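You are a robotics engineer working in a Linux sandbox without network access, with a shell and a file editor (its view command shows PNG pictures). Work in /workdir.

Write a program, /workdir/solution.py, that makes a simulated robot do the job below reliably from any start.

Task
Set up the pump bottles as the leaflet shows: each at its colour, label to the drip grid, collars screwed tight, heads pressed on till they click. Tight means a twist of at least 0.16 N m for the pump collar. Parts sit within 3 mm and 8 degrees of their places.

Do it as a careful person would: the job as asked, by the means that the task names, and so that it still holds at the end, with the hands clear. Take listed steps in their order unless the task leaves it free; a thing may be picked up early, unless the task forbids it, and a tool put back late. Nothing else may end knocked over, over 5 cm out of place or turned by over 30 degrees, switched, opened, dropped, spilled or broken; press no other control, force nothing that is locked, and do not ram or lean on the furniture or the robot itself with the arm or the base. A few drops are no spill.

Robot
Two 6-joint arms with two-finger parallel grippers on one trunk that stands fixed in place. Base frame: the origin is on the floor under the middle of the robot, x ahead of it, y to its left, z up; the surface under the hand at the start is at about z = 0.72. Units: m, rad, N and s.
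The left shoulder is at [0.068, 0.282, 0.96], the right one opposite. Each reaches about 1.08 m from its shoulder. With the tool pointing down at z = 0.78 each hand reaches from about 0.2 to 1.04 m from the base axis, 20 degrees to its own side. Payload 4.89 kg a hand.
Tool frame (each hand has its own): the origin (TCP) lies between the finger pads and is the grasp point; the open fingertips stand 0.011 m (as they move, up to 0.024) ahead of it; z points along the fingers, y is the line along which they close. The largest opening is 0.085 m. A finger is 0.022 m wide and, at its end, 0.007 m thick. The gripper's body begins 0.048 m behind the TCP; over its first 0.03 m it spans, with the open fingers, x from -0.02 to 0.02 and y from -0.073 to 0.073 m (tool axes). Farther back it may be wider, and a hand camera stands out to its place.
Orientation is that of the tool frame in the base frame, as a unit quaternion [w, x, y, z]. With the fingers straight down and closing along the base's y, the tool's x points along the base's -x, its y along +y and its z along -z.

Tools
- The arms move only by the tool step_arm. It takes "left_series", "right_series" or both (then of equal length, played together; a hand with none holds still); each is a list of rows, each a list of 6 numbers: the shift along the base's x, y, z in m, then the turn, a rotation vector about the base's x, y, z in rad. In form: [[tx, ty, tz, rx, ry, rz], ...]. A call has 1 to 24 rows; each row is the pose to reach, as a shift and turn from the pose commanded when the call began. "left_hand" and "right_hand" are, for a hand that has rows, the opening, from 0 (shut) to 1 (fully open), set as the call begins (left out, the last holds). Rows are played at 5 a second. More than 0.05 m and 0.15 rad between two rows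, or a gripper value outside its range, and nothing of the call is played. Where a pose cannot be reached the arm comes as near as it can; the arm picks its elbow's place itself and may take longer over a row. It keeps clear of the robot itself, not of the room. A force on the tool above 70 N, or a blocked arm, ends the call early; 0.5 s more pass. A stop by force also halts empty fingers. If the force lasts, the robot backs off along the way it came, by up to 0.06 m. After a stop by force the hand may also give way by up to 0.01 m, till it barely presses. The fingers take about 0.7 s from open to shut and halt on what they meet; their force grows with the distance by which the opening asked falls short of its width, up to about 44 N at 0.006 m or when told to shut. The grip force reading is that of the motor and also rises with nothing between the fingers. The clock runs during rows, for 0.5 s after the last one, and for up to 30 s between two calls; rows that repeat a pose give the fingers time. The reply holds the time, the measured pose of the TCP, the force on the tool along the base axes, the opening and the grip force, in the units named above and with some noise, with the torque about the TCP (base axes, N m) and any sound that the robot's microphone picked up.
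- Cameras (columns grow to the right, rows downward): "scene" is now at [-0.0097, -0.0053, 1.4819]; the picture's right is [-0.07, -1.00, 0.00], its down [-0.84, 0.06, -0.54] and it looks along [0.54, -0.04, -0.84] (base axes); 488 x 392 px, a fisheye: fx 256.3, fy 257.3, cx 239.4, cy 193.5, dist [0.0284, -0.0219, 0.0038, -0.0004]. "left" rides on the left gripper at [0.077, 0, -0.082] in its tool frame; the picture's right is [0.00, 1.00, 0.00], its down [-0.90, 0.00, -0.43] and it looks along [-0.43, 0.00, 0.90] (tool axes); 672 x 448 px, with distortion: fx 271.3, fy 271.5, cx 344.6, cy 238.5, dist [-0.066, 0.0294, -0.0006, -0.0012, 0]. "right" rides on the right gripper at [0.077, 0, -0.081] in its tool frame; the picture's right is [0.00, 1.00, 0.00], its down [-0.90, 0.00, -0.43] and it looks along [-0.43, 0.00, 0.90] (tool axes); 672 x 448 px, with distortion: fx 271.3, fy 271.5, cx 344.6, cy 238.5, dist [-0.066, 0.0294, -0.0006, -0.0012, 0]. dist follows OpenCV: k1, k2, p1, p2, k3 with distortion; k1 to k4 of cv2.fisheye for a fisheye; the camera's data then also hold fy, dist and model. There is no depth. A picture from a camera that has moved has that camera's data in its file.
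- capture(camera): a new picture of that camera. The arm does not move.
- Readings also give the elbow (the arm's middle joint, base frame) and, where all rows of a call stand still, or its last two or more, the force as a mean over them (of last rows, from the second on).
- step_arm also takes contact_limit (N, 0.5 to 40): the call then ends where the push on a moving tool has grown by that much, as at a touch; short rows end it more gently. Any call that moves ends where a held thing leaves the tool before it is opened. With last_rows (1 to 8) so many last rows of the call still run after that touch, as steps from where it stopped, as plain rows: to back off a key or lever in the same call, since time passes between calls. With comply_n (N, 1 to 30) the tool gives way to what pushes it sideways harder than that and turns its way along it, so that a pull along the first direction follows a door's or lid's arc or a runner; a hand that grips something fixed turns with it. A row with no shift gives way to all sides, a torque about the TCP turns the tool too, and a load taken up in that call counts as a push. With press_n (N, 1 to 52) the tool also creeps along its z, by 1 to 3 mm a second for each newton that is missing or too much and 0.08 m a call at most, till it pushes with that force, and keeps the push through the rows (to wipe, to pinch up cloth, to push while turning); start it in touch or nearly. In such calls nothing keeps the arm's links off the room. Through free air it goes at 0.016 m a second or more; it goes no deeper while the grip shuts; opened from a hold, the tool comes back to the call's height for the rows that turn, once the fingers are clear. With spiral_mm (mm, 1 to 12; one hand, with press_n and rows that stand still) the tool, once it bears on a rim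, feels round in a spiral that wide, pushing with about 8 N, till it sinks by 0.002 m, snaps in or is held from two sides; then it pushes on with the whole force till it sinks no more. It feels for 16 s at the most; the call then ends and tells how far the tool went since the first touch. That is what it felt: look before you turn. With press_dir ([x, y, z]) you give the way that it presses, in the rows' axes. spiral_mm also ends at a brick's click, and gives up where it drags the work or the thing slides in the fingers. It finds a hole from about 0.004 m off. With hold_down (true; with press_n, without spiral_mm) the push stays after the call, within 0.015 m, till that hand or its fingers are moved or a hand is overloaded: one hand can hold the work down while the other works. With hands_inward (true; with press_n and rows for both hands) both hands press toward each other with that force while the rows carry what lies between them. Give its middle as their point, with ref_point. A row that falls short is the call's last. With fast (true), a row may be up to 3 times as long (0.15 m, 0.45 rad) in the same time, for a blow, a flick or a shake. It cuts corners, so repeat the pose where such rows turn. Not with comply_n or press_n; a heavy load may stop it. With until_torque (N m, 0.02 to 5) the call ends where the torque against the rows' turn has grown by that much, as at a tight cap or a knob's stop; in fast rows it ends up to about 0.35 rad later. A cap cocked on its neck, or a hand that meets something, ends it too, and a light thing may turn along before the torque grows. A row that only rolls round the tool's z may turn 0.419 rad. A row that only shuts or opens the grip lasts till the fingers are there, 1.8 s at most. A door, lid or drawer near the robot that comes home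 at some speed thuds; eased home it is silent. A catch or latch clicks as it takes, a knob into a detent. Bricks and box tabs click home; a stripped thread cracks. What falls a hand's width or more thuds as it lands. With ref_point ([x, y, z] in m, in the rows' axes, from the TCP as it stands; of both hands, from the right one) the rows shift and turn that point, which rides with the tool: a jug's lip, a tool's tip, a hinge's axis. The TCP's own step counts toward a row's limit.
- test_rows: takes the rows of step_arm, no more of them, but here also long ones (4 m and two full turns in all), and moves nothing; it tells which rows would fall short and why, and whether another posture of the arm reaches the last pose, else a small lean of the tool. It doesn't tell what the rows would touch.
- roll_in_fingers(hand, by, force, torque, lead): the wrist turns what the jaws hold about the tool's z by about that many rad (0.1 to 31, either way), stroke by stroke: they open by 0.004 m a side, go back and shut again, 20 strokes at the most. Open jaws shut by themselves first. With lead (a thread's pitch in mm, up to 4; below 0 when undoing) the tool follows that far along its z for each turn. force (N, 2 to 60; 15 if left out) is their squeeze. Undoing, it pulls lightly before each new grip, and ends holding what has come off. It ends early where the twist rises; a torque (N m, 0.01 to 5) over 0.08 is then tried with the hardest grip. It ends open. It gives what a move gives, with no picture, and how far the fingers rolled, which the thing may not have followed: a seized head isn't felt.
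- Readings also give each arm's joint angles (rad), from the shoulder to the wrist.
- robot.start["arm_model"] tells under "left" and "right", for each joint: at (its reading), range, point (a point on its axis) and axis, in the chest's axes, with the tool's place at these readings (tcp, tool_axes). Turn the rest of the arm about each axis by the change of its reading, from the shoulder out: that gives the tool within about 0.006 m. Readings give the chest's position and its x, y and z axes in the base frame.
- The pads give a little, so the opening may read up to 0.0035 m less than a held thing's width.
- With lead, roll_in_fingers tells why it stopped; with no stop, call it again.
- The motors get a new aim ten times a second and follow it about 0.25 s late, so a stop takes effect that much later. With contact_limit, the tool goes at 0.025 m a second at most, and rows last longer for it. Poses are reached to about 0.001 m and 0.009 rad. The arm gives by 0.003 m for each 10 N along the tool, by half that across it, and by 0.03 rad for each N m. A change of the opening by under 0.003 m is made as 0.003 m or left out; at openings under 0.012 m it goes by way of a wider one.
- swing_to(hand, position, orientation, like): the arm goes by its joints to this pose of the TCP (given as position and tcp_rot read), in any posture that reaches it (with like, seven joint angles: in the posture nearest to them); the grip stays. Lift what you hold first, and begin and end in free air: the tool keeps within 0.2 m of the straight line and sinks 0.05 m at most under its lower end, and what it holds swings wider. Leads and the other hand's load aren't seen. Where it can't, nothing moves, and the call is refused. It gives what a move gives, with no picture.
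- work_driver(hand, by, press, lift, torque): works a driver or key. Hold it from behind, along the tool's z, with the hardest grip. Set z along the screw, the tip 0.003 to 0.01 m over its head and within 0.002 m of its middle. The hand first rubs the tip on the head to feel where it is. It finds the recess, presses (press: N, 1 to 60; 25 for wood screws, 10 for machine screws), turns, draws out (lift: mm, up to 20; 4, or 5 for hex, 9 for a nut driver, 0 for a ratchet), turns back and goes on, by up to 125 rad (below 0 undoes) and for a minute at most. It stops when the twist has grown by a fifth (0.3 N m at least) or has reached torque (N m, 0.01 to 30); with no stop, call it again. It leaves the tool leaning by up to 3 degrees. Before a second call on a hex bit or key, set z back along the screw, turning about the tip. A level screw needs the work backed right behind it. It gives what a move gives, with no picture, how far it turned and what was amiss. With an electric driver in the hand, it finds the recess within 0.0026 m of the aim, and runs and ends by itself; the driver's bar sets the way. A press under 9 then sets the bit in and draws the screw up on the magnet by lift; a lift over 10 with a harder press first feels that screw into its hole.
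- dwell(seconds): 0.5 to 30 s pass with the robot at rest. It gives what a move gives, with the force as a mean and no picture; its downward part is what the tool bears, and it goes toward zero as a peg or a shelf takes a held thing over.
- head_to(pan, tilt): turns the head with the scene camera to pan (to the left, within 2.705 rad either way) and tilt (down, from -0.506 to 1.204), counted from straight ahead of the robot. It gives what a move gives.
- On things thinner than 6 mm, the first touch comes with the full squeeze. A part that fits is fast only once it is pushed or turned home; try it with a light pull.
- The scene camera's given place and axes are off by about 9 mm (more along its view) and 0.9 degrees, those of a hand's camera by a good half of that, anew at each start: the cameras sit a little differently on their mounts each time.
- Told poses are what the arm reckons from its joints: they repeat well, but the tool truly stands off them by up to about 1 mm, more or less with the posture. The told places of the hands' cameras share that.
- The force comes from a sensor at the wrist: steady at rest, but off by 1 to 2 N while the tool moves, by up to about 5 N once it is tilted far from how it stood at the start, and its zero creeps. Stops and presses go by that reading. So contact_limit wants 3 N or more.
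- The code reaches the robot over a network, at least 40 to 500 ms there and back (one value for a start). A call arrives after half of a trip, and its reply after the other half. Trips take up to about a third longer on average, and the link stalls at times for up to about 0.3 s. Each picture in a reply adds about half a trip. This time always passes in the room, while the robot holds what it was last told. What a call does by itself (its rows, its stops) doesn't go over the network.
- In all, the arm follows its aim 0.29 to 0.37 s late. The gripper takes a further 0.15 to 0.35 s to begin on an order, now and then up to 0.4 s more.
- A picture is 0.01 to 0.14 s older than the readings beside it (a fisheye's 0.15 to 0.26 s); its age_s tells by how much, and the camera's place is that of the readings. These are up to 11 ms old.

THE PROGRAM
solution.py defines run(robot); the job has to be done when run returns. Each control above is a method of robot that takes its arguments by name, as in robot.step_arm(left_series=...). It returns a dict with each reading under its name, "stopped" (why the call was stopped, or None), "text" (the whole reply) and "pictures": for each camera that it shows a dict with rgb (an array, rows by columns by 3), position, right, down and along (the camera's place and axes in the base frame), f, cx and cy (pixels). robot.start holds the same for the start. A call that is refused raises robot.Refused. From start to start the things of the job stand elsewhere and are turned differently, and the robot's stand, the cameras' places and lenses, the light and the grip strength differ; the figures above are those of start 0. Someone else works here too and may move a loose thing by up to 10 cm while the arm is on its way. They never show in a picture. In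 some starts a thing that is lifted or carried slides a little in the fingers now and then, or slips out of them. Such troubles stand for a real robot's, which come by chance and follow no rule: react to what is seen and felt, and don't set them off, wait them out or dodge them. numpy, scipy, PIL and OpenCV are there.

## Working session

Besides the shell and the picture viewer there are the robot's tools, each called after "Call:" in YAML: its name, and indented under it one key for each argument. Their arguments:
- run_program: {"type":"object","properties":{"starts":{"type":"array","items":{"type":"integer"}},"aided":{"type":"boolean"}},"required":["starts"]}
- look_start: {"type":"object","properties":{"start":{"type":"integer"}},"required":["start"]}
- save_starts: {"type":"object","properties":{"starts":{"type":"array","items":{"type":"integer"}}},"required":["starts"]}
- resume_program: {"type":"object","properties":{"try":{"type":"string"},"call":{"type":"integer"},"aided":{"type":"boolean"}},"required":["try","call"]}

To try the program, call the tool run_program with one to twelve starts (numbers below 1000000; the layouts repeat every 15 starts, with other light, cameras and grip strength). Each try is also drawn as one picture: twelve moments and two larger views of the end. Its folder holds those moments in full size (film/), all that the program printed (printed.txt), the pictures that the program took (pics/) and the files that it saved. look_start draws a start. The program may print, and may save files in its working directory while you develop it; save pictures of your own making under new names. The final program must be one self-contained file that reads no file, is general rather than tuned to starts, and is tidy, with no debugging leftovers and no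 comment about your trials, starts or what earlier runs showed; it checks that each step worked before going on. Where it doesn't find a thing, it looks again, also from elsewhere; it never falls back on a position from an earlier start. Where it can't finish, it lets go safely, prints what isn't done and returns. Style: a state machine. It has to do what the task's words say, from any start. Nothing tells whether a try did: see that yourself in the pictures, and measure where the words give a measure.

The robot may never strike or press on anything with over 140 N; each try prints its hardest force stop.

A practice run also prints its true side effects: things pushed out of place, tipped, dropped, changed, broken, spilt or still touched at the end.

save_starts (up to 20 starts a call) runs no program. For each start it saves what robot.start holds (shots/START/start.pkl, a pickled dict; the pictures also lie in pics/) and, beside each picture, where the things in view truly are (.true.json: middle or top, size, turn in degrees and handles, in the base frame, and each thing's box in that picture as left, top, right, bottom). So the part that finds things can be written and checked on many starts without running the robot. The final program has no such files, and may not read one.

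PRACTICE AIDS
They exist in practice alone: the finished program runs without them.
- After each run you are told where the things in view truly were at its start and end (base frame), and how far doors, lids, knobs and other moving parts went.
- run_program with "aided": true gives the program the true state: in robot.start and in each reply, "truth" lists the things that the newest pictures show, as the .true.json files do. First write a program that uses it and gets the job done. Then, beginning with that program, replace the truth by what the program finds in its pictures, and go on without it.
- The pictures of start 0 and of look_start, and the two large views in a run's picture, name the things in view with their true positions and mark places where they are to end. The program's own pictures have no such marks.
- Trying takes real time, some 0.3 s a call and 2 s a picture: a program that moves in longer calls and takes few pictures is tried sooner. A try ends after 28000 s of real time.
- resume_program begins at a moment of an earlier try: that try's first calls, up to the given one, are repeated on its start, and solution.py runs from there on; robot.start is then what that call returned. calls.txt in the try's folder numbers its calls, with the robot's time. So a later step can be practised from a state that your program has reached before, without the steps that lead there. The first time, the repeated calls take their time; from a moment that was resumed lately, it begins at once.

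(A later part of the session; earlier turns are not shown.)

```bash
cd /workdir && cat src/f_job.py
```

```text
# ----------------------------------------------------------------------------------------------
# How each kind of thing is taken, and where it goes
# ----------------------------------------------------------------------------------------------

@dataclass(eq=False)
class Kind:
    """Lengths are in mm and angles in degrees; of several choices the first are liked best."""
    name: str
    shape: Shape
    look: Look
    tumbled: Tumbled
    period: float           # the turn after which it looks the same
    width: float            # between the pads
    tips: tuple             # how far above its origin the fingertips stay: low, or high enough for a tray's rim
    headings: tuple         # of the tool, in the thing's frame
    lift: float             # how far it is drawn straight up
    entry: float            # how far above its seat it begins to go on or in
    loose_at: float = 0     # how far above its seat it may stop while it isn't fastened
    tilts: tuple = (0, 5, -5, 10, -10, 15, 20, 25, 30, 35, 40)
    offsets: tuple = (0,)   # of the grip, along its x axis
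    overlap: float = 0      # how far at least slanting fingertips reach past its axis, so as not to squeeze it out
    down_at: float = 3.5    # how far above its seat it may seem to be when it is in
    mark: Clue = None       # the clue that tells it from its empty seat, if its look's first one doesn't

    def grip(self, heading=90, tilt=0, tips=None):
        """The tool's pose in the thing's frame."""
        axes, slope = tool_axes(heading * DEG, tilt * DEG), np.sin(tilt * DEG)
        past = turn(EZ * heading * DEG) @ EX * np.sign(slope) * max(9 * abs(slope), self.overlap)
        point = EZ * ((tips or self.tips[0]) + 11 * abs(slope)) + past
        return Pose(point * MM - axes[:, 2] * fingertip(self.width * MM), axes)

    def spins(self, step):
        """The turns, in its own frame, after which it looks the same."""
        return [Pose().spun(spin * DEG) for spin in np.arange(0, 360, max(self.period, step))]

    def rolled(self, pose):
        """The poses that look different to which it can roll between the pads."""
        return [pose @ Pose().spun(spin * DEG) for spin in (range(-40, 41, 10) if self.period == 360 else (0,))]

    def shows(self, view, fit):
        """Whether a fit at its seat is borne out by its edges alone, or by them and its colour."""
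        return fit.support > (0.38 if (self.mark or self.look.clues[0]).at(view, fit.pose) > 0.5 else 0.7)

    def turned_like(self, pose, other):
        """Of the poses that look the same, the one that is turned most like the other."""
        change = (other.inverse() @ pose).yaw
        return pose @ Pose().spun(wrap(change, self.period * DEG) - change)


ROUND = 0.01
GRID_KIND = Kind("drip grid", GRID, GRID_LOOK, GRID_TUMBLED, period=180, width=36, tips=(7, 11.7), headings=(180,),
                 lift=30, entry=4.6, tilts=(0, 10, -10, 20, -20, 30, -30, 40, -40, -50), offsets=(0, 40, -40, 78, -78))
BOTTLE_KINDS = {
    colour: Kind(f"{colour} bottle", BOTTLE, bottle_look(colour), bottle_tumbled(colour), period=360, width=24,
                 tips=(99.5,), headings=(130, 115, 145, 100, 160, 85, 175, 70, 190, 45, 215), lift=30,
                 entry=STAND_TOP - STAND_FLOOR, tilts=tuple(range(20, 66, 5)), overlap=7.5) for colour in COLOURS}
INSERT_KIND = Kind("insert", INSERT, INSERT_LOOK, INSERT_TUMBLED, period=ROUND, width=14, tips=(4.5,), headings=(90,),
                   lift=95, entry=84, down_at=6)
COLLAR_KIND = Kind("collar", COLLAR_TOP, COLLAR_LOOK, COLLAR_TUMBLED, period=ROUND, width=32, tips=(3, 11.9),
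                   headings=(90,), lift=25, entry=STEM_TOP - COLLAR_SEAT, loose_at=THREAD_START - COLLAR_SEAT,
                   mark=Clue("grey", ring(13.5, 17), [], 1.5))
HEAD_KIND = Kind("head", HEAD, HEAD_LOOK, HEAD_TUMBLED, period=360, width=21, tips=(2, 12.5),
                 headings=(90, 75, 105, 60, 120), lift=25, entry=STEM_TOP - HEAD_SEAT, loose_at=5)
KINDS = (GRID_KIND, *BOTTLE_KINDS.values(), INSERT_KIND, COLLAR_KIND, HEAD_KIND)


@dataclass(eq=False)
class Thing:
    kind: Kind
    pose: Pose
    astray: bool = False    # it doesn't stand upright on a floor
    views: tuple = ()       # in which it was last seen from near
    in_the_way: bool = False

    @property
    def shape(self):
        return self.kind.tumbled.shape if self.astray else self.kind.shape

    @property
    def middle(self):
        return self.pose.at(self.shape.middle)

    @property
    def skin(self):
        return self.pose.at(self.shape.skin)

    def distance(self, other):
        return np.linalg.norm(self.middle - other.middle)

    def fit(self, views, screens):
        if self.astray:
            tumbled = self.kind.tumbled
            return ranked([tumbled.fit_level(self.pose, views, screens), tumbled.fit(self.pose, views, screens)])[0]
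        return fit_shape(self.kind.look.shape, self.pose, views, standing(self.pose, height=2 * MM), screens=screens)


@dataclass(eq=False)
class Step:
    """One thing to be put in its place. The place is in the stand's frame, the seat is that far above it (mm)."""
    name: str
    kind: Kind
    place: Pose
    height: float = 0.0
    fastened: bool = False
    done: bool = False

    @property
    def seat(self):
        return self.place.raised(self.height * MM)


def leaflet_steps(tab_colours):
    pockets = {colour: Pose(np.array([x, POCKET_Y, STAND_FLOOR]) * MM) for colour, x in zip(tab_colours, POCKET_X)}
    steps = [Step("drip grid in its frame", GRID_KIND, Pose(np.array([0, GRID_Y, STAND_FLOOR]) * MM))]
    steps += [Step(f"{colour} bottle at its tab", BOTTLE_KINDS[colour], place) for colour, place in pockets.items()]
    for kind, height, how in ((INSERT_KIND, BOTTLE_HEIGHT, "in"), (COLLAR_KIND, COLLAR_SEAT, "tight on"),
                              (HEAD_KIND, HEAD_SEAT, "clicked onto")):
        steps += [Step(f"{kind.name} {how} the {colour} bottle", kind, place, height)
                  for colour, place in pockets.items()]
    return steps


LYING, UPTURNED = 50 * DEG, 130 * DEG     # the leans from which a thing counts as such
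RIGHTING_TILTS = (45, 60, 30, -60, -45, -75)


def gape(width):
    """The opening with which the fingers come and go."""
    return width + 9 * MM


def hinged(point, spin):
    """The turn about an axis through a point."""
    return Pose(point, turn(spin)) @ Pose(-point)


def swivelled(tool, angle):
    """The tool's pose, turned about the vertical between its pads."""
    return hinged(tool.at(EZ * 15 * MM), EZ * angle) @ tool


@dataclass(eq=False)
class Plan:
    """A way to take a thing."""
    cost: float
    pose: Pose          # of the thing, turned as it will be seated
    grip: Pose          # the tool's pose in the thing's frame
    width: float        # between the pads
    rest: Pose = None   # how it is to stand on a floor, if it can't go straight to its seat
    leeway: object = 0  # the level shift, if any, that brings it out from under the rack
    swivel: float = 0   # how far the thing swings round as the fingers shut on it
    slant: Pose = None  # from which it is to fall into its rest, in its own frame
    room: float = None  # around the hand as it takes the thing

    @property
    def take(self):
        return swivelled(self.pose @ self.grip, self.swivel)

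    @property
    def gape(self):
        return gape(self.width + 35 * MM * abs(self.swivel))

    def put(self, layby):
        return layby @ (self.slant or Pose()) @ self.grip


class Planner:
    """Chooses how to take one kind of thing to a seat, among these obstacles and not at the shunned poses."""

    def __init__(self, kind, seat, obstacles, shunned):
        self.kind, self.seat, self.shunned = kind, seat, shunned
        self.trays = [pose for shape, pose in obstacles if shape is TRAY]
        self.points = np.vstack([pose.at(shape.skin) for shape, pose in obstacles])

    def clearance(self, opening, tool, leeway=0):
        """The least room, up to 20 mm, that the hand and the wrist have on the way to a pose and from it."""
        gripper, joints = gripper_shape(round(opening, 3), True), Posture(tool).joints
        points = self.points[self.points[:, 2] > gripper.lowest(tool)]
        rooms = [min(cdist(points, joints).min(initial=1), joints[:, 2].min() - TRAY_Z) - JOINT_RADIUS,
                 tool.at(gripper.skin[gripper.skin[:, 2] < -15 * MM])[:, 2].min() - TRAY_Z]
        points, out = points[np.linalg.norm(points - tool.p, axis=1) < 0.2], tool.shifted(leeway)
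        way = (tool, backed(tool, 0.015).shifted(leeway / 2), backed(out, 0.03), backed(out, 0.06),
               out.raised(0.04), out.raised(0.08))
        return min(rooms + [-gripper.depth(pose.local(points)).max(initial=-20 * MM) for pose in way])

    def covered(self, shape, pose):
        """Whether something stands in the way of lifting a thing straight up."""
        skin = pose.at(shape.skin)
        above = self.points[self.points[:, 2] > skin[:, 2].max() + 30 * MM]
        return cdist(above[:, :2], skin[:, :2]).min(initial=1) < 3 * MM

    def usual_ways(self, pose):
        """Grips with which a thing that is about upright goes straight to its seat."""
        kind = self.kind
        choices = map(enumerate, (kind.headings, kind.tilts, kind.tips))
        for (h, heading), (t, tilt), (k, tips) in itertools.product(*choices):
            for offset, spin in itertools.product(kind.offsets, kind.spins(15)):
                grip = kind.grip(heading, tilt, tips).shifted(EX * offset * MM)
                yield Plan(0.4 * h + 0.5 * t + 6 * k + abs(offset) / 5, pose @ spin, grip, kind.width * MM)

    def righting_ways(self, pose):
        """Grips with which a thing that lies can be stood up, or one that stands on its head laid down."""
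        tips = self.kind.tips[:1]
        if self.kind is GRID_KIND:
            yield from self.flipping_ways(pose)
        elif pose.lean > UPTURNED:
            yield from self.ways(pose, {30: -60, -60: 30}, tips)
        elif self.kind is not INSERT_KIND:
            yield from self.ways(pose, {tilt: tilt for tilt in RIGHTING_TILTS}, tips)
        else:
            for plan in self.ways(pose, {tilt: tilt for tilt in RIGHTING_TILTS}, tips):
                for spin in self.kind.spins(30):
                    yield Plan(plan.cost, pose @ spin, spin.inverse() @ plan.grip, plan.width)

    def flipping_ways(self, pose):
        """Grips on a grid that lies on its edge or its face. It is let go at a slant, to fall on its underside."""
        kind, (end, side, top), choices = self.kind, GRID.high, []
        on_edge = Pose((0, -side, top / 2), turn(-EX * np.pi / 2))
        for heading, tilt, offset in itertools.product((0, 180), (0, 15, -15, 30, -30), kind.offsets):
            grip = on_edge @ kind.grip(heading, tilt, 21).shifted(EX * offset * MM)
            choices.append((abs(tilt) + abs(offset), grip, top, hinged(-EY * side, EX * 50 * DEG)))
        for tilt, tips, lean in itertools.product((-60, -50, -40), (2, 7), (60, 70)):
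            grip = upturned(GRID) @ kind.grip(0, tilt, tips).shifted(EX * (end - 10 * MM))
            choices.append((tilt + 4 * tips + lean, grip, 2 * side, hinged(EX * end, EY * lean * DEG)))
        for (cost, grip, width, slant), spin in itertools.product(choices, kind.spins(180)):
            plan = Plan(cost / 10, pose @ spin, grip, width, Pose(), slant=slant)
            if plan.take.R[2, 2] < -0.3 and abs(plan.take.R[2, 1]) < 0.72:
                yield plan

    def shifting_ways(self, pose):
        """Grips with which a thing can only be moved, as it is, to where there is more room."""
        kind = self.kind
        if LYING < pose.lean < UPTURNED:
            tilts = {tilt + side: tilt for tilt in (0, 15, 30, -15, -30, 39, 46) for side in (-90, 90)}
            for swivel in (0, 0.25, -0.25, 0.5, -0.5) if kind.shape is BOTTLE else (0,):
                yield from self.ways(pose, tilts, np.arange(kind.tips[0], kind.shape.low[2] / MM, -33), swivel=swivel)
        elif kind not in (INSERT_KIND, GRID_KIND):
            yield from self.ways(pose, {tilt: tilt for tilt in (0, 15, 30, 40, -30, -45, -55, -62)}, kind.tips)

    def ducking_ways(self, pose):
        """Slanting grips, also with the very tips, with which a thing can be drawn out from under the rack."""
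        tilts = {tilt: tilt for tilt in (25, 32, 38, 43, -45, -55)}
        for plan in self.ways(pose, tilts, self.kind.tips, 5) if pose.lean < LYING else self.shifting_ways(pose):
            back = -unit(plan.take.R[:, 2] * (1, 1, 0))
            for short in (0, 6) if plan.take.R[2, 2] > -0.92 else ():
                grip = pose.inverse() @ plan.take.shifted(back * short * MM)
                yield replace(plan, cost=plan.cost + short, grip=grip, leeway=back * 60 * MM)

    def ways(self, pose, tilts, all_tips, step=15, swivel=0):
        """Grips on a thing in any pose. The tilts lead from the tool's tilt on the thing to that at putting it down."""
        kind, shape = self.kind, self.kind.tumbled.shape
        frame, headings = upturned(shape) if pose.lean > UPTURNED else Pose(), range(0, 360, step)
        if LYING < pose.lean < UPTURNED:
            level = np.arctan2(pose.R[2, 1], pose.R[2, 0]) / DEG
            headings = [level + aside for aside in (0, 180, -25, 25, 155, 205)] + [0, 90, 180, 270]
        corners = lattice((-11, 11), (-20, 20), fingertip(kind.width * MM) / MM) * MM
        for heading, (t, tilt), tips in itertools.product(headings, enumerate(tilts), all_tips):
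            take = pose @ frame @ kind.grip(heading, tilt, tips)
            take = take.raised(max(shape.lowest(pose) + 1.5 * MM - take.at(corners)[:, 2].min(), 0))
            if take.R[2, 2] < -0.3 and reachable(swivelled(take, swivel), 0):
                for grip, width in self.pinch(pose.inverse() @ take):
                    rest = Pose(R=tool_axes(0, tilts[tilt] * DEG)) @ grip.inverse()
                    rest = rest.shifted(-np.r_[rest.at(shape.middle)[:2], shape.lowest(rest)])
                    awkward = rest.at(shape.middle)[2] + np.linalg.norm(grip.p - shape.middle) / 3
                    cost = 0.3 * t + 10 * abs(take.R[2, 1]) + awkward / (5 * MM) + 30 * abs(swivel)
                    yield Plan(cost, pose, grip, width, rest, swivel=swivel)

    def pinch(self, grip):
        """The grip centred on what lies between the pads, and the width of that; nothing if they can't hold it."""
        tip = fingertip(self.kind.width * MM) / MM
        points = lattice(np.arange(-11, 12, 2), np.arange(-40, 40, 0.5), tip - np.arange(0, 30, 1.5)) * MM
        met = points[self.kind.tumbled.shape.depth(grip.at(points)) > -0.25 * MM]
        if len(met):
            first, last = (met[np.abs(met[:, 1] - y) < 0.7 * MM].mean(0) for y in (met[:, 1].min(), met[:, 1].max()))
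            width = np.ptp(met[:, 1])
            widest = self.kind.width + 1.5 if self.kind.loose_at else 50
            if self.kind.width - 1.5 < width / MM < widest and unit(last - first)[1] > 0.95:
< truncated lines 280-695 >
...ose.distance(pose) > 6 * MM or thing.pose.angle(pose) > 12 * DEG
        return State.APPROACH if moved else State.GRASP

    def sweep(self):
        """The hand has no room to take the thing: push it into the open with the shut fingertips."""
        arm, thing = self.arm, self.thing
        way = self.planner().sweep(thing.shape, thing.pose)
        if way is None:
            return State.MAKE_ROOM
        start, end = way
        self.hover(start, 0)
        free = arm.move(backed(start, 0.03), stride=8 * MM, contact_limit=5)
        if free and arm.move(start, stride=3 * MM, contact_limit=4):
            arm.move(end, stride=4 * MM, contact_limit=6)
            thing.pose = thing.pose.shifted(arm.pose.p - start.p)
            arm.move(arm.pose.shifted(unit(start.p - end.p) * 4 * MM), rest=0)
        arm.move(backed(arm.pose, 0.04), stride=0.01)
        return State.LOOK_AROUND

    def make_room(self):
        """The thing can't be pushed either: carry a neighbour that hems it in to a free place."""
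        hemmed = self.thing
        for thing in sorted(self.loose, key=hemmed.distance):
            if thing is not hemmed and cdist(thing.skin, hemmed.skin).min() < 40 * MM:
                self.step, self.thing = self.waiting(thing.kind)[0], thing
                if self.planner().aside(thing.pose):
                    thing.in_the_way = True
                    return State.APPROACH
        print(f"No way to take the {hemmed.kind.name} where it is.")
        return State.SURVEY

    def grasp(self):
        """Look again from just above the thing; then come down, shut the fingers and lift it."""
        arm, thing, kind, plan = self.arm, self.thing, self.thing.kind, self.plan
        plan.pose = thing.pose
        free = arm.move(backed(plan.take, 0.03).shifted(plan.leeway), stride=8 * MM, contact_limit=5)
        view = arm.look()
        near, both = (thing.fit(views, self.obstacles()) for views in ([view], [*thing.views, view]))
        thing.views = ()
        if free and near.support > 0.5 and both.support > 0.5 and both.pose.distance(thing.pose) < 6 * MM:
            thing.pose = kind.turned_like(both.pose, thing.pose)
            sag = min((z - thing.pose.p[2] for z in kind.look.floors), key=abs)
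            plan.pose = thing.pose = thing.pose.raised(0.7 * sag if abs(sag) < 1.5 * MM and not thing.astray else 0)
            free = arm.move(plan.take, stride=4 * MM, contact_limit=5)
            if free:
                plan.grip = thing.pose.inverse() @ swivelled(arm.pose, -plan.swivel)
                self.taken_at = arm.pose.shifted(plan.leeway)
                arm.set_fingers(0)
                self.holding = self.still_holding()
                if self.holding:
                    arm.move(self.taken_at.raised(kind.lift * MM), stride=15 * MM, rest=0)
                    return State.CARRY if self.still_holding() else State.RECOVER
                arm.set_fingers(plan.gape)
        if not free:
            self.shunned.append(plan.take)
        arm.move(backed(arm.pose, 0.04).shifted(plan.leeway))
        return State.APPROACH

    def set_down(self):
        """Put the thing into a tray, turned up if it had fallen, from where it can be taken the usual way."""
        arm, thing, plan = self.arm, self.thing, self.plan
        layby = self.planner().layby(plan)
        if layby is None:
            return State.PUT_BACK
        self.travel(self.over(plan.put(layby)))
        if not self.still_holding():
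            return State.RECOVER
        before = plan.grip
        self.follow_load(arm.look())
        if plan.grip.angle(before) > 8 * DEG:
            return State.SET_DOWN
        put = plan.put(layby)
        arm.move(put.raised(0.02))
        free_push = arm.push
        arm.move(put.raised(-5 * MM), stride=2 * MM, contact_limit=4)
        arm.ease(free_push)
        arm.set_fingers(plan.gape)
        self.holding = thing.in_the_way = False
        thing.pose, thing.astray = layby, layby.lean > 10 * DEG
        arm.move(backed(arm.pose, 0.04), stride=0.01)
        return State.CHOOSE

    def carry(self):
        """Bring the thing high over its seat and see whether the stand is still there."""
        if self.plan.rest:
            return State.SET_DOWN
        self.travel(self.over(self.stand @ self.step.seat @ self.plan.grip))
        if not self.still_holding():
            return State.RECOVER
        view, before = self.arm.look(), self.stand
        self.follow_load(view)
        if not self.follow_stand(view):
            return State.SURVEY
        return State.SEAT if self.stand.distance(before) < 15 * MM else State.CARRY

    def seat(self):
        """Line the thing up just over its seat, lower it until it touches, and let go if it is in."""
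        arm, kind = self.arm, self.step.kind
        above = (self.stand @ self.step.seat @ self.plan.grip).raised((kind.entry + 10) * MM)
        if not arm.move(above, stride=10 * MM, contact_limit=8):
            return State.CARRY
        view, before = arm.look(), self.stand
        self.follow_load(view)
        if not self.follow_stand(view) or self.stand.distance(before) > 6 * MM:
            return State.CARRY
        seat = self.seat_in(self.step, view, self.load())
        put = seat @ self.plan.grip
        arm.move(put.raised((kind.entry + 3) * MM), stride=4 * MM)
        free_push = arm.push

        def stands_proud(height=max(kind.loose_at, 1.5)):
            return (arm.pose.p[2] - put.p[2]) / MM > height + 2

        if kind.entry > 20:
            arm.move(put.raised((kind.loose_at + 6) * MM), stride=4 * MM, rest=0, contact_limit=4)
        if not arm.reply["stopped"]:
            arm.move(put.raised(-3 * MM), stride=1 * MM, contact_limit=4)
        if stands_proud() and self.visits[State.SEAT] > 1 and self.still_holding():
            arm.rest(press_n=8, press_dir=DOWN, spiral_mm=2)
        if kind is HEAD_KIND and not stands_proud(kind.entry):
            self.step.fastened = self.work_on(seat, put)
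        if not self.still_holding():
            return State.RECOVER
        if stands_proud():
            arm.move(arm.pose.raised(put.p[2] + (kind.entry + 10) * MM - arm.pose.p[2]), stride=10 * MM)
            return State.SEAT
        arm.ease(free_push)
        arm.set_fingers(self.plan.gape)
        self.holding = self.thing.astray = False
        return State.VERIFY

    def verify(self):
        """Look at what was done. A collar or a head is never taken off again: the bottle would come with it."""
        step, kind = self.step, self.step.kind
        self.arm.move(backed(self.arm.pose, 0.04), stride=0.02, rest=0)
        seat, fit = self.examine(step)
        if fit is None:
            self.thing.pose, step.fastened = seat, False
            return State.LOOK_AROUND
        pose = self.thing.pose = kind.turned_like(fit.pose, seat)
        down = pose.p[2] + pose.lean * kind.shape.high[0] < seat.p[2] + kind.down_at * MM
        if kind is HEAD_KIND and abs(wrap(pose.yaw - seat.yaw)) > 4.5 * DEG:
            self.thing.pose = Pose.upright(*seat.p[:2], pose.p[2], pose.yaw)
            return State.ALIGN
        if kind.loose_at:
            self.thing.pose = seat.raised(pose.p[2] - seat.p[2])
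            if not (step.fastened and down):
                step.fastened = False
                return State.TIGHTEN if kind is COLLAR_KIND else State.PRESS
            if not self.collar().fastened:
                return State.RETIGHTEN
        elif not down or pose.level_distance(seat) > 2.2 * MM or pose.angle(seat) > 6 * DEG:
            return State.APPROACH
        step.done = True
        self.loose.remove(self.thing)
        self.visits.clear()
        self.shunned.clear()
        return State.CHOOSE

    # ---- fastening

    def tighten(self):
        """Run the collar down in strokes with a light grip, slowly near its seat, then twist it tight."""
        arm, collar = self.arm, self.thing.pose
        if not self.straddle(collar):
            return State.VERIFY
        height = arm.pose.p[2]
        quick = (collar.p[2] - (self.stand @ self.step.seat).p[2] - 1.6 * MM) / THREAD_LEAD
        turned = 0.0
        while turned < 36 and not self.step.fastened:
            arm.roll(STROKE_END - arm.wrist, height - arm.pose.p[2])
            arm.move(Pose((*collar.p[:2], height), arm.pose.R))
            free_push, free_twist = arm.push, arm.twist
            arm.set_fingers(COLLAR_TOUCHED)
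            seated = False
            while not seated and arm.wrist > 0.2 - STROKE_END:
                start = arm.wrist
                angle = min(start + STROKE_END, quick - turned if turned < quick - 0.1 else 0.9)
                sink = angle * THREAD_LEAD + (1 * MM if arm.push - free_push < 2 else 0)
                ran = arm.roll(-angle, -sink, 0.4 if turned < quick - 0.1 else 0.04, until_torque=0.08)
                turned += start - arm.wrist
                seated = not ran or arm.twist - free_twist > 0.12
            if seated:
                self.step.fastened = self.twist_tight(free_push, free_twist)
                turned += 1
            height = arm.pose.p[2]
            arm.ease(free_push)
            arm.set_fingers(COLLAR_FREE)
        return State.VERIFY

    def straddle(self, collar):
        """Lower the open fingers around a collar on its bottle; tells whether they got there."""
        take = collar.raised(1 * MM) @ COLLAR_KIND.grip()
        self.arm.move(take.raised(0.05), opening=COLLAR_FREE, rest=0)
        return self.arm.move(take, stride=5 * MM, contact_limit=5)

    def twist_tight(self, free_push, free_twist):
        """With the hardest grip, bearing down to steady the stand, turn in small steps; tells whether it is tight."""
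        arm = self.arm
        arm.set_fingers(0)
        arm.move(arm.pose.raised(-GIVE * np.clip(7 - arm.push + free_push, 0, 7)))
        for _ in range(25):
            twist = arm.twist - free_twist
            if twist > TIGHT or arm.wrist < -2.95:
                break
            arm.roll(-0.012 if twist > 0.1 else -0.02)
        return arm.twist - free_twist > TIGHT

    def work_on(self, seat, put):
        """Press the held head onto its stem, easing it on with slight twists; tells whether it clicked."""
        arm, twists = self.arm, np.outer((1, 1, 0, -1, -1, 0) * 2, (0, 0, 0, 0, 0, 0.08))
        self.collar().fastened = False
        arm.rest(4, press_n=10, press_dir=DOWN)
        for force in (15, 18, 18, 20, 20, 22):
            if not arm.heard_click and arm.pose.p[2] > put.p[2] - 1 * MM:
                arm.step(twists, press_n=force, press_dir=DOWN, ref_point=(seat.p - arm.pose.p).tolist())
        return arm.heard_click

    def align(self):
        """Turn the head on its stem until its spout faces the grid."""
        arm, head = self.arm, self.thing.pose
        self.collar().fastened = False
        take = head.raised(2 * MM) @ HEAD_KIND.grip()
        arm.move(take.raised(0.025), opening=gape(HEAD_KIND.width * MM))
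        if arm.move(take, stride=4 * MM, contact_limit=5):
            arm.set_fingers(0)
            arm.roll(wrap(self.stand.yaw - head.yaw), pace=0.06, until_torque=0.15)
            arm.set_fingers(gape(HEAD_KIND.width * MM))
        return State.VERIFY

    def press(self):
        """Push the head with the shut fingertips, harder and harder, until it clicks or proves to be home already."""
        arm, reach = self.arm, HEAD.high[2] + fingertip(0)
        self.collar().fastened = False
        touch = Pose(self.thing.pose.at(EZ * reach), tool_axes(self.stand.yaw + np.pi / 2))
        home = (self.stand @ self.step.seat).p[2] + reach
        arm.move(touch.raised(0.025), rest=0)
        arm.move(touch.raised(6 * MM), opening=0, rest=5)
        free_push = arm.push
        arm.move(touch.raised(-4 * MM), stride=2 * MM, contact_limit=4)
        for force in (20, 30, 40, 52):
            if not self.step.fastened:
                arm.rest(6, press_n=force)
                self.step.fastened = arm.heard_click or (force >= 40 and arm.pose.p[2] < home + 1.5 * MM)
        arm.ease(free_push)
        return State.VERIFY

    def retighten(self):
        """Work on a head can jolt its collar loose: twist the collar tight once more."""
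        arm, collar = self.arm, self.collar()
        height = (self.stand @ collar.seat).p[2]
        if self.straddle(Pose.upright(*self.thing.pose.p[:2], height, self.stand.yaw + 10 * DEG)):
            free_push = arm.push
            collar.fastened = self.twist_tight(free_push, arm.twist)
            arm.ease(free_push)
            arm.set_fingers(COLLAR_FREE)
        return State.VERIFY

    # ---- troubles and the end

    def recover(self):
        """After a stopped move: go on with what is still held, else see where it has got to."""
        arm = self.arm
        arm.rest()
        dropped = self.holding and not self.still_holding()
        if dropped and arm.opening > 3 * MM:
            return State.PUT_BACK
        if dropped:
            self.holding = False
            self.thing.pose = arm.pose @ self.plan.grip.inverse()
            if self.thing.pose.level_distance(self.stand @ self.step.seat) < 15 * MM:
                return State.VERIFY
        elif not self.holding and self.plan:
            arm.set_fingers(max(arm.opening, self.plan.gape))
        arm.move(within_reach(arm.pose.raised(0.04).shifted(self.plan.leeway if self.plan else 0)), stride=0.02)
        return State.CARRY if self.holding else State.LOOK_AROUND if dropped else State.SURVEY

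    def put_back(self):
        """The thing has shifted in the fingers or has nowhere to go: lower it where it was taken, and let go."""
        arm = self.arm
        self.shunned.append(self.taken_at)
        self.travel(within_reach(self.taken_at.raised((self.thing.kind.lift + 30) * MM)))
        arm.move(self.taken_at.raised(-4 * MM), stride=3 * MM, contact_limit=4)
        arm.set_fingers(gape(max(arm.opening, self.plan.width)))
        self.holding = False
        arm.move(backed(arm.pose, 0.04), stride=0.01)
        return State.LOOK_AROUND

    def inspect(self):
        """See that the grid and the heads are still there, and take the hand away."""
        self.thing = None
        for step in self.steps:
            if step.kind in (GRID_KIND, HEAD_KIND) and self.examine(step)[1] is None:
                step.done = step.fastened = False
                return State.SURVEY
        self.arm.move(within_reach(self.arm.pose.raised(CLEAR_Z - self.arm.pose.p[2])))
        return State.DONE

    def give_up(self):
        """Put back what is held and take the hand away."""
        arm = self.arm
        if self.holding:
            self.put_back()
        elif self.plan:
            arm.set_fingers(max(arm.opening, self.plan.gape))
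        arm.move(within_reach(arm.pose.raised(max(CLEAR_Z - arm.pose.p[2], 0.04))))
        return State.DONE


def run(robot):
    Job(robot).run()
```

```bash
cd /workdir && sed -n 280,500p src/f_job.py
```

```text
                yield grip @ Pose(EY * (first + last) / 2), width

    def best(self, ways):
        """The best of the ways that the arm can follow, with room for the hand, or None."""
        kind, plans = self.kind, []
        for plan in ways:
            take, put = plan.take, self.seat @ plan.grip
            if reachable(take, kind.lift * MM) and (plan.rest or reachable(put, (kind.entry + 10) * MM)):
                failures = sum(take.distance(other) < 4 * MM and take.angle(other) < 0.4 for other in self.shunned)
                plan.cost += abs(Posture(take).roll) + 4 * failures
                plans.append(plan)
        while plans:
            plan = min(plans, key=lambda plan: plan.cost)
            if plan.room is None:
                plan.room = self.clearance(plan.gape, plan.take, plan.leeway)
                plan.cost += max(12 - plan.room / MM, 0) ** 2 / 8
                if plan.room > 0:
                    continue
            elif self.layby(plan) if plan.rest else self.clearance(plan.gape, self.seat @ plan.grip) > 1 * MM:
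                return plan
            plans.remove(plan)
        return None

    def onward(self, pose):
        """The best way to bring the thing from this pose to its seat, or nearer to standing upright."""
        return self.best(self.usual_ways(pose) if pose.lean < LYING else self.righting_ways(pose))

    def aside(self, pose):
        return self.best(self.shifting_ways(pose))

    def plan(self, pose):
        lifting = None if self.covered(self.kind.tumbled.shape, pose) else self.onward(pose) or self.aside(pose)
        return lifting or self.best(self.ducking_ways(pose))

    def layby(self, plan):
        """A pose in a tray in which the thing can be put down and from which it can be taken again, or None."""
        spots = np.reshape([tray.at(lattice((-70, -35, 0, 35, 70), (-90, -45, 0, 45, 90), 4) * MM)
                            for tray in self.trays], (-1, 3))
        choices = []
        for spot, room in zip(spots, cdist(spots[:, :2], self.points[:, :2]).min(1)):
            for pose in (Pose.upright(*spot, yaw * DEG) @ plan.rest for yaw in range(0, 360, 30)):
                put = plan.put(pose)
                if room > 40 * MM and reachable(put, 0.1):
                    cost = 8 * np.linalg.norm(spot - SHOULDER) - 25 * min(room, 0.08) + 0.3 * abs(Posture(put).roll)
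                    choices.append((cost, pose))
        poses = (pose for _, pose in sorted(choices, key=lambda choice: choice[0])
                 if self.kind.tumbled.shape.depth(pose.local(self.points)).max() < -8 * MM)
        for pose in itertools.islice(poses, 120):
            if self.clearance(plan.gape, plan.put(pose)) > 6 * MM and self.onward(pose):
                return pose
        return None

    def free_shifts(self, shape, pose):
        """The level shifts in which a thing runs into nothing, those that lead into the open first."""
        middle = pose.at(shape.middle)
        points = self.points[np.linalg.norm(self.points - middle, axis=1) < 0.2]

        def overlap(shift):
            return shape.depth(pose.local(points - shift)).max(initial=-1)

        def gain(shift):
            return cdist([middle + shift + EZ * 40 * MM], points).min(initial=0.09) - 0.2 * np.linalg.norm(shift)

        shifts = [turn(EZ * way * DEG) @ EX * length * MM for way in range(0, 360, 15) for length in (25, 45, 70)]
        allowed = max(overlap(0) + 0.5 * MM, -4 * MM)
        shifts = [shift for shift in shifts if all(overlap(shift * k / 10) < allowed for k in range(1, 11))]
        return sorted(shifts, key=gain, reverse=True)

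    def sweep(self, shape, pose):
        """The poses between which the shut fingertips can push a low thing into the open, or None."""
        skin, alone = pose.at(shape.skin), Planner(self.kind, self.seat, [(shape, pose)], [])
        shifts = self.free_shifts(shape, pose)[:16] if np.ptp(skin[:, 2]) < 60 * MM else []
        for share, shift in itertools.product((0.5, 0.3, 0.7, 0.1, 0.9), shifts):
            ahead = unit(shift)
            across = skin @ np.cross(EZ, ahead)
            lane = skin[np.abs(across - across.min() - share * np.ptp(across)) < 4 * MM]
            back = np.r_[lane[(lane @ ahead).argmin(), :2], max(skin[:, 2].min(), TRAY_Z) + 4 * MM]
            for gap, tilt, aside in itertools.product((20, 16, 12), (0, 15, -15, 30, -30), (0, 180, 90, -90)):
                tip = back - ahead * gap * MM + EZ * 11 * MM * np.sin(abs(tilt) * DEG)
                axes = tool_axes(np.arctan2(ahead[1], ahead[0]) + aside * DEG, tilt * DEG)
                start = Pose(tip, axes) @ Pose(-EZ * fingertip(0))
                end = start.shifted(shift + ahead * (gap - 10) * MM)
                rooms = (planner.clearance(0, tool) for planner, tool in ((alone, start), (self, start), (self, end)))
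                if reachable(start, 0.04) and reachable(end, 0.04) and all(room > 2.5 * MM for room in rooms):
                    return start, end
        return None


DOWN = [0, 0, -1]
CLEAR_Z = 1.08                  # of the TCP, above everything on the table
TABLE_CIRCLE = (0.7, 0.1), 0.6  # the part of the table that the arm can serve
MOST_VISITS = 12                # of one state for one step
TIGHT = 0.27                    # N m, with a margin over the twist that is asked
COLLAR_FREE = 42 * MM           # the opening at which the fingers turn around a collar,
COLLAR_TOUCHED = 30 * MM        # and that at which they grip it lightly
STROKE_END = 2.6                # of the wrist's last joint, either way


class State(enum.Enum):
    PARK = enum.auto()
    SURVEY = enum.auto()
    CALIBRATE = enum.auto()
    TAKE_STOCK = enum.auto()
    CHOOSE = enum.auto()
    LOOK_AROUND = enum.auto()
    APPROACH = enum.auto()
    SWEEP = enum.auto()
    MAKE_ROOM = enum.auto()
    GRASP = enum.auto()
    SET_DOWN = enum.auto()
    CARRY = enum.auto()
    SEAT = enum.auto()
    VERIFY = enum.auto()
    TIGHTEN = enum.auto()
    ALIGN = enum.auto()
    PRESS = enum.auto()
    RETIGHTEN = enum.auto()
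    RECOVER = enum.auto()
    PUT_BACK = enum.auto()
    INSPECT = enum.auto()
    GIVE_UP = enum.auto()
    DONE = enum.auto()


class Job:
    """Each state has the method of its name, which returns the next state."""

    def __init__(self, robot):
        self.robot, self.arm = robot, Arm(robot, "left")
        self.visits = Counter()
        self.views = []         # of the last survey
        self.stand = None       # its pose
        self.furniture = []     # shapes and poses of the trays and the leaflet
        self.holes = []         # of the rack: where inserts were seen to hang, the latest first
        self.loose = []         # the things that lie about
        self.steps = []
        self.step = None        # the one in hand
        self.thing = None       # the thing for that step
        self.plan = None        # how that thing is taken
        self.holding = False
        self.taken_at = None    # the tool's pose as it took what it holds
        self.shunned = []       # poses of the tool at which a grasp failed

    def run(self):
        state = State.PARK
        while state is not State.DONE:
            self.visits[state] += 1
            if self.visits[state] > MOST_VISITS:
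                state = State.GIVE_UP
            try:
                state = getattr(self, state.name.lower())()
            except (Stopped, self.robot.Refused) as trouble:
                print(f"Interrupted in {state.name}: {trouble}")
                state = State.DONE if state is State.GIVE_UP else State.RECOVER
        undone = [step.name for step in self.steps if not step.done] if self.steps else ["all; the stand wasn't found"]
        print("Not done: " + "; ".join(undone) if undone else "The pump bottles are set up.")

    # ---- what is known

    def assembly(self):
        """The stand with all that is in its place."""
        return Assembly([(STAND, Pose())] + [(step.kind.shape, step.seat) for step in self.steps if step.done])

    def rack(self):
        """Its shape and pose, once both its outer holes are known."""
        for a, b in itertools.combinations(self.holes, 2):
            if abs(np.linalg.norm(a - b) / MM - RACK_SPAN) < 4:
                return [(RACK, Pose.upright(*(a + b) / 2, np.arctan2(b[1] - a[1], b[0] - a[0])))]
        return []

    def around(self):
        """The shapes and poses of what isn't part of the stand, without the thing being worked on."""
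        others = [(thing.shape, thing.pose) for thing in self.loose if thing is not self.thing]
        return self.furniture + self.rack() + others

    def obstacles(self):
        return [(shape, self.stand @ place) for shape, place in self.assembly().parts] + self.around()

    def load(self):
        return [(self.thing.shape, self.arm.pose @ self.plan.grip.inverse())] if self.holding else []

    def planner(self):
        return Planner(self.step.kind, self.stand @ self.step.seat, self.obstacles(), self.shunned)

    def safe_height(self, tool):
        """The height of the TCP at which the hand and its load pass over what stands on their way to a pose."""
        way, top = np.linspace(self.arm.pose.p, tool.p, 12), TRAY_Z + BOTTLE_HEIGHT * MM
        for shape, pose in self.obstacles():
            points = pose.at(shape.skin)
            if shape is LEAFLET:
                points = points[cdist(points[:, :2], way[:, :2]).min(1) < 0.1]
            top = points[:, 2].max(initial=top)
        carried = [(shape, self.plan.grip.inverse()) for shape, _ in self.load()]
        carried.append((gripper_shape(0.03, True), Pose()))
        lowest = min(shape.lowest(Pose(R=at.R) @ place) for at in (tool, self.arm.pose) for shape, place in carried)
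        return top + 25 * MM - lowest

    def over(self, tool):
        """The pose at the safe height, or where it is if that is higher, as far as the arm reaches."""
        return within_reach(tool.raised(max(self.safe_height(tool) - tool.p[2], 0)))

    def travel(self, goal, **options):
        self.arm.travel(goal, self.safe_height(goal), **options)

    def hover(self, tool, opening):
        """Go to where the fingers can come down to a pose."""
        self.travel(within_reach(backed(tool, max(self.safe_height(tool) - tool.p[2], 0.04))), opening=opening)

    def collar(self):
        """The step of the collar on the bottle that is being worked on."""
        return next(step for step in self.steps if step.kind is COLLAR_KIND and step.place is self.step.place)

    def still_holding(self):
        return abs(self.arm.opening - self.plan.width) < 4 * MM

    def waiting(self, kind):
        return [step for step in self.steps if step.kind is kind and not step.done]

    def missing(self, kind):
        """How many things of a kind are needed and not known."""
        return len(self.waiting(kind)) - sum(thing.kind is kind for thing in self.loose)
```

```bash
cd /workdir && sed -n 500,700p src/f_job.py
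```

```text
        return len(self.waiting(kind)) - sum(thing.kind is kind for thing in self.loose)

    def search(self, kind, views, centre, radius, fallen=False, hints=()):
        """Add the missing things of a kind that stand within a circle, and on request those that have fallen there."""
        if not self.missing(kind):
            return
        fits = find(kind.look, views, centre, radius, self.obstacles())
        found = [(fit.support + 0.1, Thing(kind, fit.pose)) for fit in fits]
        if fallen and sum(fit.support > 0.8 for fit in fits) < self.missing(kind):
            fits = kind.tumbled.find(views, centre, radius, self.obstacles(), [*hints, *(fit.pose for fit in fits)])
            found += [(fit.support, Thing(kind, fit.pose, astray=True)) for fit in fits]
            found.sort(key=lambda rated: -rated[0])
        for _, thing in found:
            if self.missing(kind) and all(thing.distance(other) > 15 * MM for other in self.loose):
                self.loose.append(thing)
                if kind is INSERT_KIND and not thing.astray:
                    self.holes.insert(0, thing.pose.p)

    def follow_stand(self, view):
        """Bring the stand's pose up to date; tells whether it was seen."""
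        look, hiding = replace(STAND_LOOK, shape=self.assembly(), support=0.5), self.around() + self.load()
        fits = [fit_shape(look.shape, self.stand, [view], standing(self.stand), screens=hiding)]
        if fits[0].support < 0.76 or fits[0].count < 150:
            fits = find(look, [view], self.stand.p, 0.15, hiding, hints=[fits[0].pose])
        if fits:
            self.stand = Pose.upright(*fits[0].pose.p, fits[0].pose.yaw)
        return bool(fits)

    def follow_load(self, view):
        """Bring the grip up to date: the thing may have slid, swung or rolled between the pads."""
        (shape, held), = self.load()
        ahead, across, along = self.arm.pose.R.T
        pads = self.arm.pose.at(EZ * 18 * MM)

        def fit(pose, play, reaches):
            return fit_shape(shape, pose, [view], [
                slide(ahead, max(play, 0.7) * MM), slide(across, 0.5 * MM), slide(along, play * MM),
                swing(across, pads, 1.5 * play * DEG), swing(ahead, pads, 0.3 * DEG),
                swing(pose.R[:, 2], pose.p, 5 * DEG)], reaches)

        def best_near(poses):
            searches = (0.7, (5, 3, 2, 1.5)), (2.5, (9, 6, 4, 2, 1.5))
            return max((fit(pose, *search) for pose in poses for search in searches), key=lambda other: other.support)

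        best, moved = fit(held, 0.25, (3, 2, 1.5)), best_near(self.thing.kind.rolled(held))
        if moved.support > best.support + 0.08:
            best = moved
        if best.support < 0.65:
            swung = best_near(hinged(pads, across * angle * DEG) @ held.shifted(along * slip * MM)
                              for angle in range(-48, 49, 8) for slip in (0, 4))
            swung = best_near(self.thing.kind.rolled(swung.pose))
            if swung.support > best.support + 0.15:
                best = swung
        if best.support > 0.4:
            self.plan.grip = best.pose.inverse() @ self.arm.pose

    def seat_in(self, step, view, screens):
        """Where a step's thing belongs; a bottle has a little play in its pocket."""
        place = self.stand @ step.place
        stack = [(other.kind.shape, Pose(EZ * other.height * MM)) for other in self.steps
                 if other.done and other.place is step.place and other is not step]
        if stack:
            others = [(shape, pose) for shape, pose in self.obstacles() if pose.level_distance(place) > 5 * MM]
            fit = fit_shape(Assembly(stack), place, [view], standing(place, 0.7 * MM, 0.2 * MM), (3, 2, 1.5),
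                            others + screens)
            if fit.support > 0.5 and fit.pose.distance(place) < 2.5 * MM:
                place = Pose(fit.pose.p, place.R)
        return place.raised(step.height * MM)

    def examine(self, step):
        """Look for a step's thing at or just above its seat, from other sides too; gives the seat and a fit or None."""
        kind, sightings = step.kind, []
        for heading in (90, 130, 50):
            above = Pose((self.stand @ step.seat).p, tool_axes(self.stand.yaw + heading * DEG))
            self.travel(self.over(above), opening=FULL_OPENING)
            view = self.arm.look()
            self.follow_stand(view)
            seat = self.stand @ step.seat
            seat = self.seat_in(step, view, [(kind.shape, seat), (kind.shape, seat.raised(kind.loose_at * MM))])
            hiding = [(shape, pose.raised(-1.2 * MM)) for shape, pose in self.obstacles()
                      if shape is not kind.shape or pose.distance(seat) > 5 * MM]
            poses = [seat, *(seat @ other for other in QUARTER_TURNS)] if kind.shape is BOTTLE else kind.rolled(seat)
            for pose in (pose.raised(height * MM) for pose in poses for height in (0, 4.5, 9)):
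                freedoms = standing(pose, 0.2 * MM, 3 * MM) + [swing(axis, pose.p, 0.5 * DEG) for axis in (EX, EY)]
                fit = fit_shape(kind.shape, pose, [view], freedoms, screens=hiding)
                if kind.shows(view, fit):
                    sightings.append((seat, fit))
            if any(fit.support > 0.55 for _, fit in sightings):
                break
        return max(sightings, key=lambda sighting: sighting[1].evidence, default=(seat, None))

    # ---- getting to know the table

    def park(self):
        spare = Arm(self.robot, "right")
        spare.move(spare.pose.raised(1.1 - spare.pose.p[2]), Pose((0.35, -0.55, 1.1), spare.pose.R))
        return State.SURVEY

    def survey(self):
        """Take pictures of the whole table, each time from other places, and find the stand in them."""
        aside = (0, 10, -8)[(self.visits[State.SURVEY] - 1) % 3]
        self.views = []
        for radius, tilt, bearings in ((0.58, 0, (5, -25, -55)), (0.78, 15, (-55, -25, 5))):
            for bearing in (np.array(bearings) + aside) * DEG:
                point = (*(SHOULDER + turn(EZ * bearing) @ EX * radius)[:2], CLEAR_Z)
                self.arm.travel(Pose(point, tool_axes(bearing, tilt * DEG)), CLEAR_Z,
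                                opening=None if self.holding else FULL_OPENING)
                self.views.append(self.arm.look())
                self.views[-1].screens += self.load()
        look, freedoms = replace(STAND_LOOK, shape=self.assembly()), standing if self.steps else adrift
        fits = [fit for view in self.views for fit in find(look, [view], *TABLE_CIRCLE, freedoms=freedoms)]
        if not fits:
            return State.SURVEY
        pose = ranked(fits)[0].pose
        self.stand = Pose.upright(*pose.p[:2], TABLE_Z, pose.yaw)
        return State.CALIBRATE if not self.steps else State.CARRY if self.holding else State.TAKE_STOCK

    def calibrate(self):
        """Look at the stand from several sides to learn how the camera sits, and read its tabs."""
        close = []
        for heading, tilt in ((160, 0), (90, 25), (25, 0), (90, -10)):
            middle = self.stand.at(EZ * 25 * MM)
            self.travel(self.arm.vantage(middle, self.stand.yaw + heading * DEG, tilt * DEG, 0.24))
            close.append(self.arm.look())
        fit = calibrate_mount(self.views + close, self.stand)
        if fit.support < 0.65:
            return State.SURVEY
        self.stand, self.arm.mount = fit.pose, close[0].mount
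        tabs = self.stand.at(np.array(TABS) * MM)
        self.steps = leaflet_steps(max(itertools.permutations(COLOURS), key=lambda colours: sum(
            view.feature(colour, tab).sum() for view in close for colour, tab in zip(colours, tabs))))
        return State.TAKE_STOCK

    def take_stock(self):
        """Find all else in the survey's pictures; at a second try also what has fallen."""
        self.loose, self.thing = [], None
        self.furniture = [(look.shape, fit.pose) for look, number in ((TRAY_LOOK, 2), (LEAFLET_LOOK, 1))
                          for fit in find(look, self.views, *TABLE_CIRCLE)[:number]]
        for kind in KINDS:
            self.search(kind, self.views, *TABLE_CIRCLE)
        if self.step is None and self.visits[State.TAKE_STOCK] == 1 and any(map(self.missing, KINDS)):
            return State.SURVEY
        for kind in KINDS:
            self.search(kind, self.views, *TABLE_CIRCLE, fallen=True)
        return State.CHOOSE

    def look_around(self):
        """It isn't known where or how the thing lies: look at its last known place from three sides."""
        kind, last, middle = self.thing.kind, self.thing.pose, np.r_[self.thing.middle[:2], TABLE_Z + 30 * MM]
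        self.loose, self.thing = [thing for thing in self.loose if thing is not self.thing], None
        bearing = Posture(Pose(middle, tool_axes(0))).bearing
        bearing += (0, 25, -25)[(self.visits[State.LOOK_AROUND] - 1) % 3] * DEG
        views = []
        for aside, tilt in np.array([(-100, 0), (0, 20), (100, 0)]) * DEG:
            self.travel(self.over(self.arm.vantage(middle, bearing + aside, tilt, 0.28)), opening=FULL_OPENING)
            views.append(self.arm.look())
        self.follow_stand(min(views, key=lambda view: view.camera.level_distance(self.stand)))
        self.search(kind, views, middle, 0.24, fallen=True, hints=[last])
        for thing in self.loose:
            if not thing.views and np.linalg.norm((thing.middle - middle)[:2]) < 0.08:
                thing.views = views
        return State.CHOOSE

    # ---- taking a thing to its place

    def choose(self):
        """Take the leaflet's next step with the nearest thing that it can use, or first with one that has fallen."""
        waiting = [step for step in self.steps if not step.done]
        if not waiting:
            return State.INSPECT
        pairs = [(step, thing) for step in waiting for thing in self.loose
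                 if thing.kind is step.kind and step.kind.shape is waiting[0].kind.shape]
        if not pairs:
            return State.SURVEY
        self.step, self.thing = min(pairs, key=lambda pair: np.linalg.norm(pair[1].pose.p - SHOULDER) - pair[1].astray)
        return State.APPROACH

    def approach(self):
        """Hover over the thing and see whether it is still there."""
        thing, kind = self.thing, self.thing.kind
        if thing.astray and not thing.views:
            return State.LOOK_AROUND
        self.plan = self.planner().aside(thing.pose) if thing.in_the_way else self.planner().plan(thing.pose)
        if self.plan is None:
            return State.SWEEP if thing.views else State.LOOK_AROUND
        pose = self.plan.pose
        self.hover(self.plan.take.shifted(self.plan.leeway), self.plan.gape)
        if thing.astray:
            thing.pose = pose
            return State.GRASP
        thing.views = [self.arm.look()]
        fits = find(kind.look, thing.views, pose.p, 0.13, self.obstacles(), hints=[pose])
        if not fits:
            return State.LOOK_AROUND
        thing.pose = kind.turned_like(min((fit.pose for fit in fits), key=pose.distance), pose)
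        moved = thing.pose.distance(pose) > 6 * MM or thing.pose.angle(pose) > 12 * DEG
        return State.APPROACH if moved else State.GRASP

    def sweep(self):
        """The hand has no room to take the thing: push it into the open with the shut fingertips."""
        arm, thing = self.arm, self.thing
```

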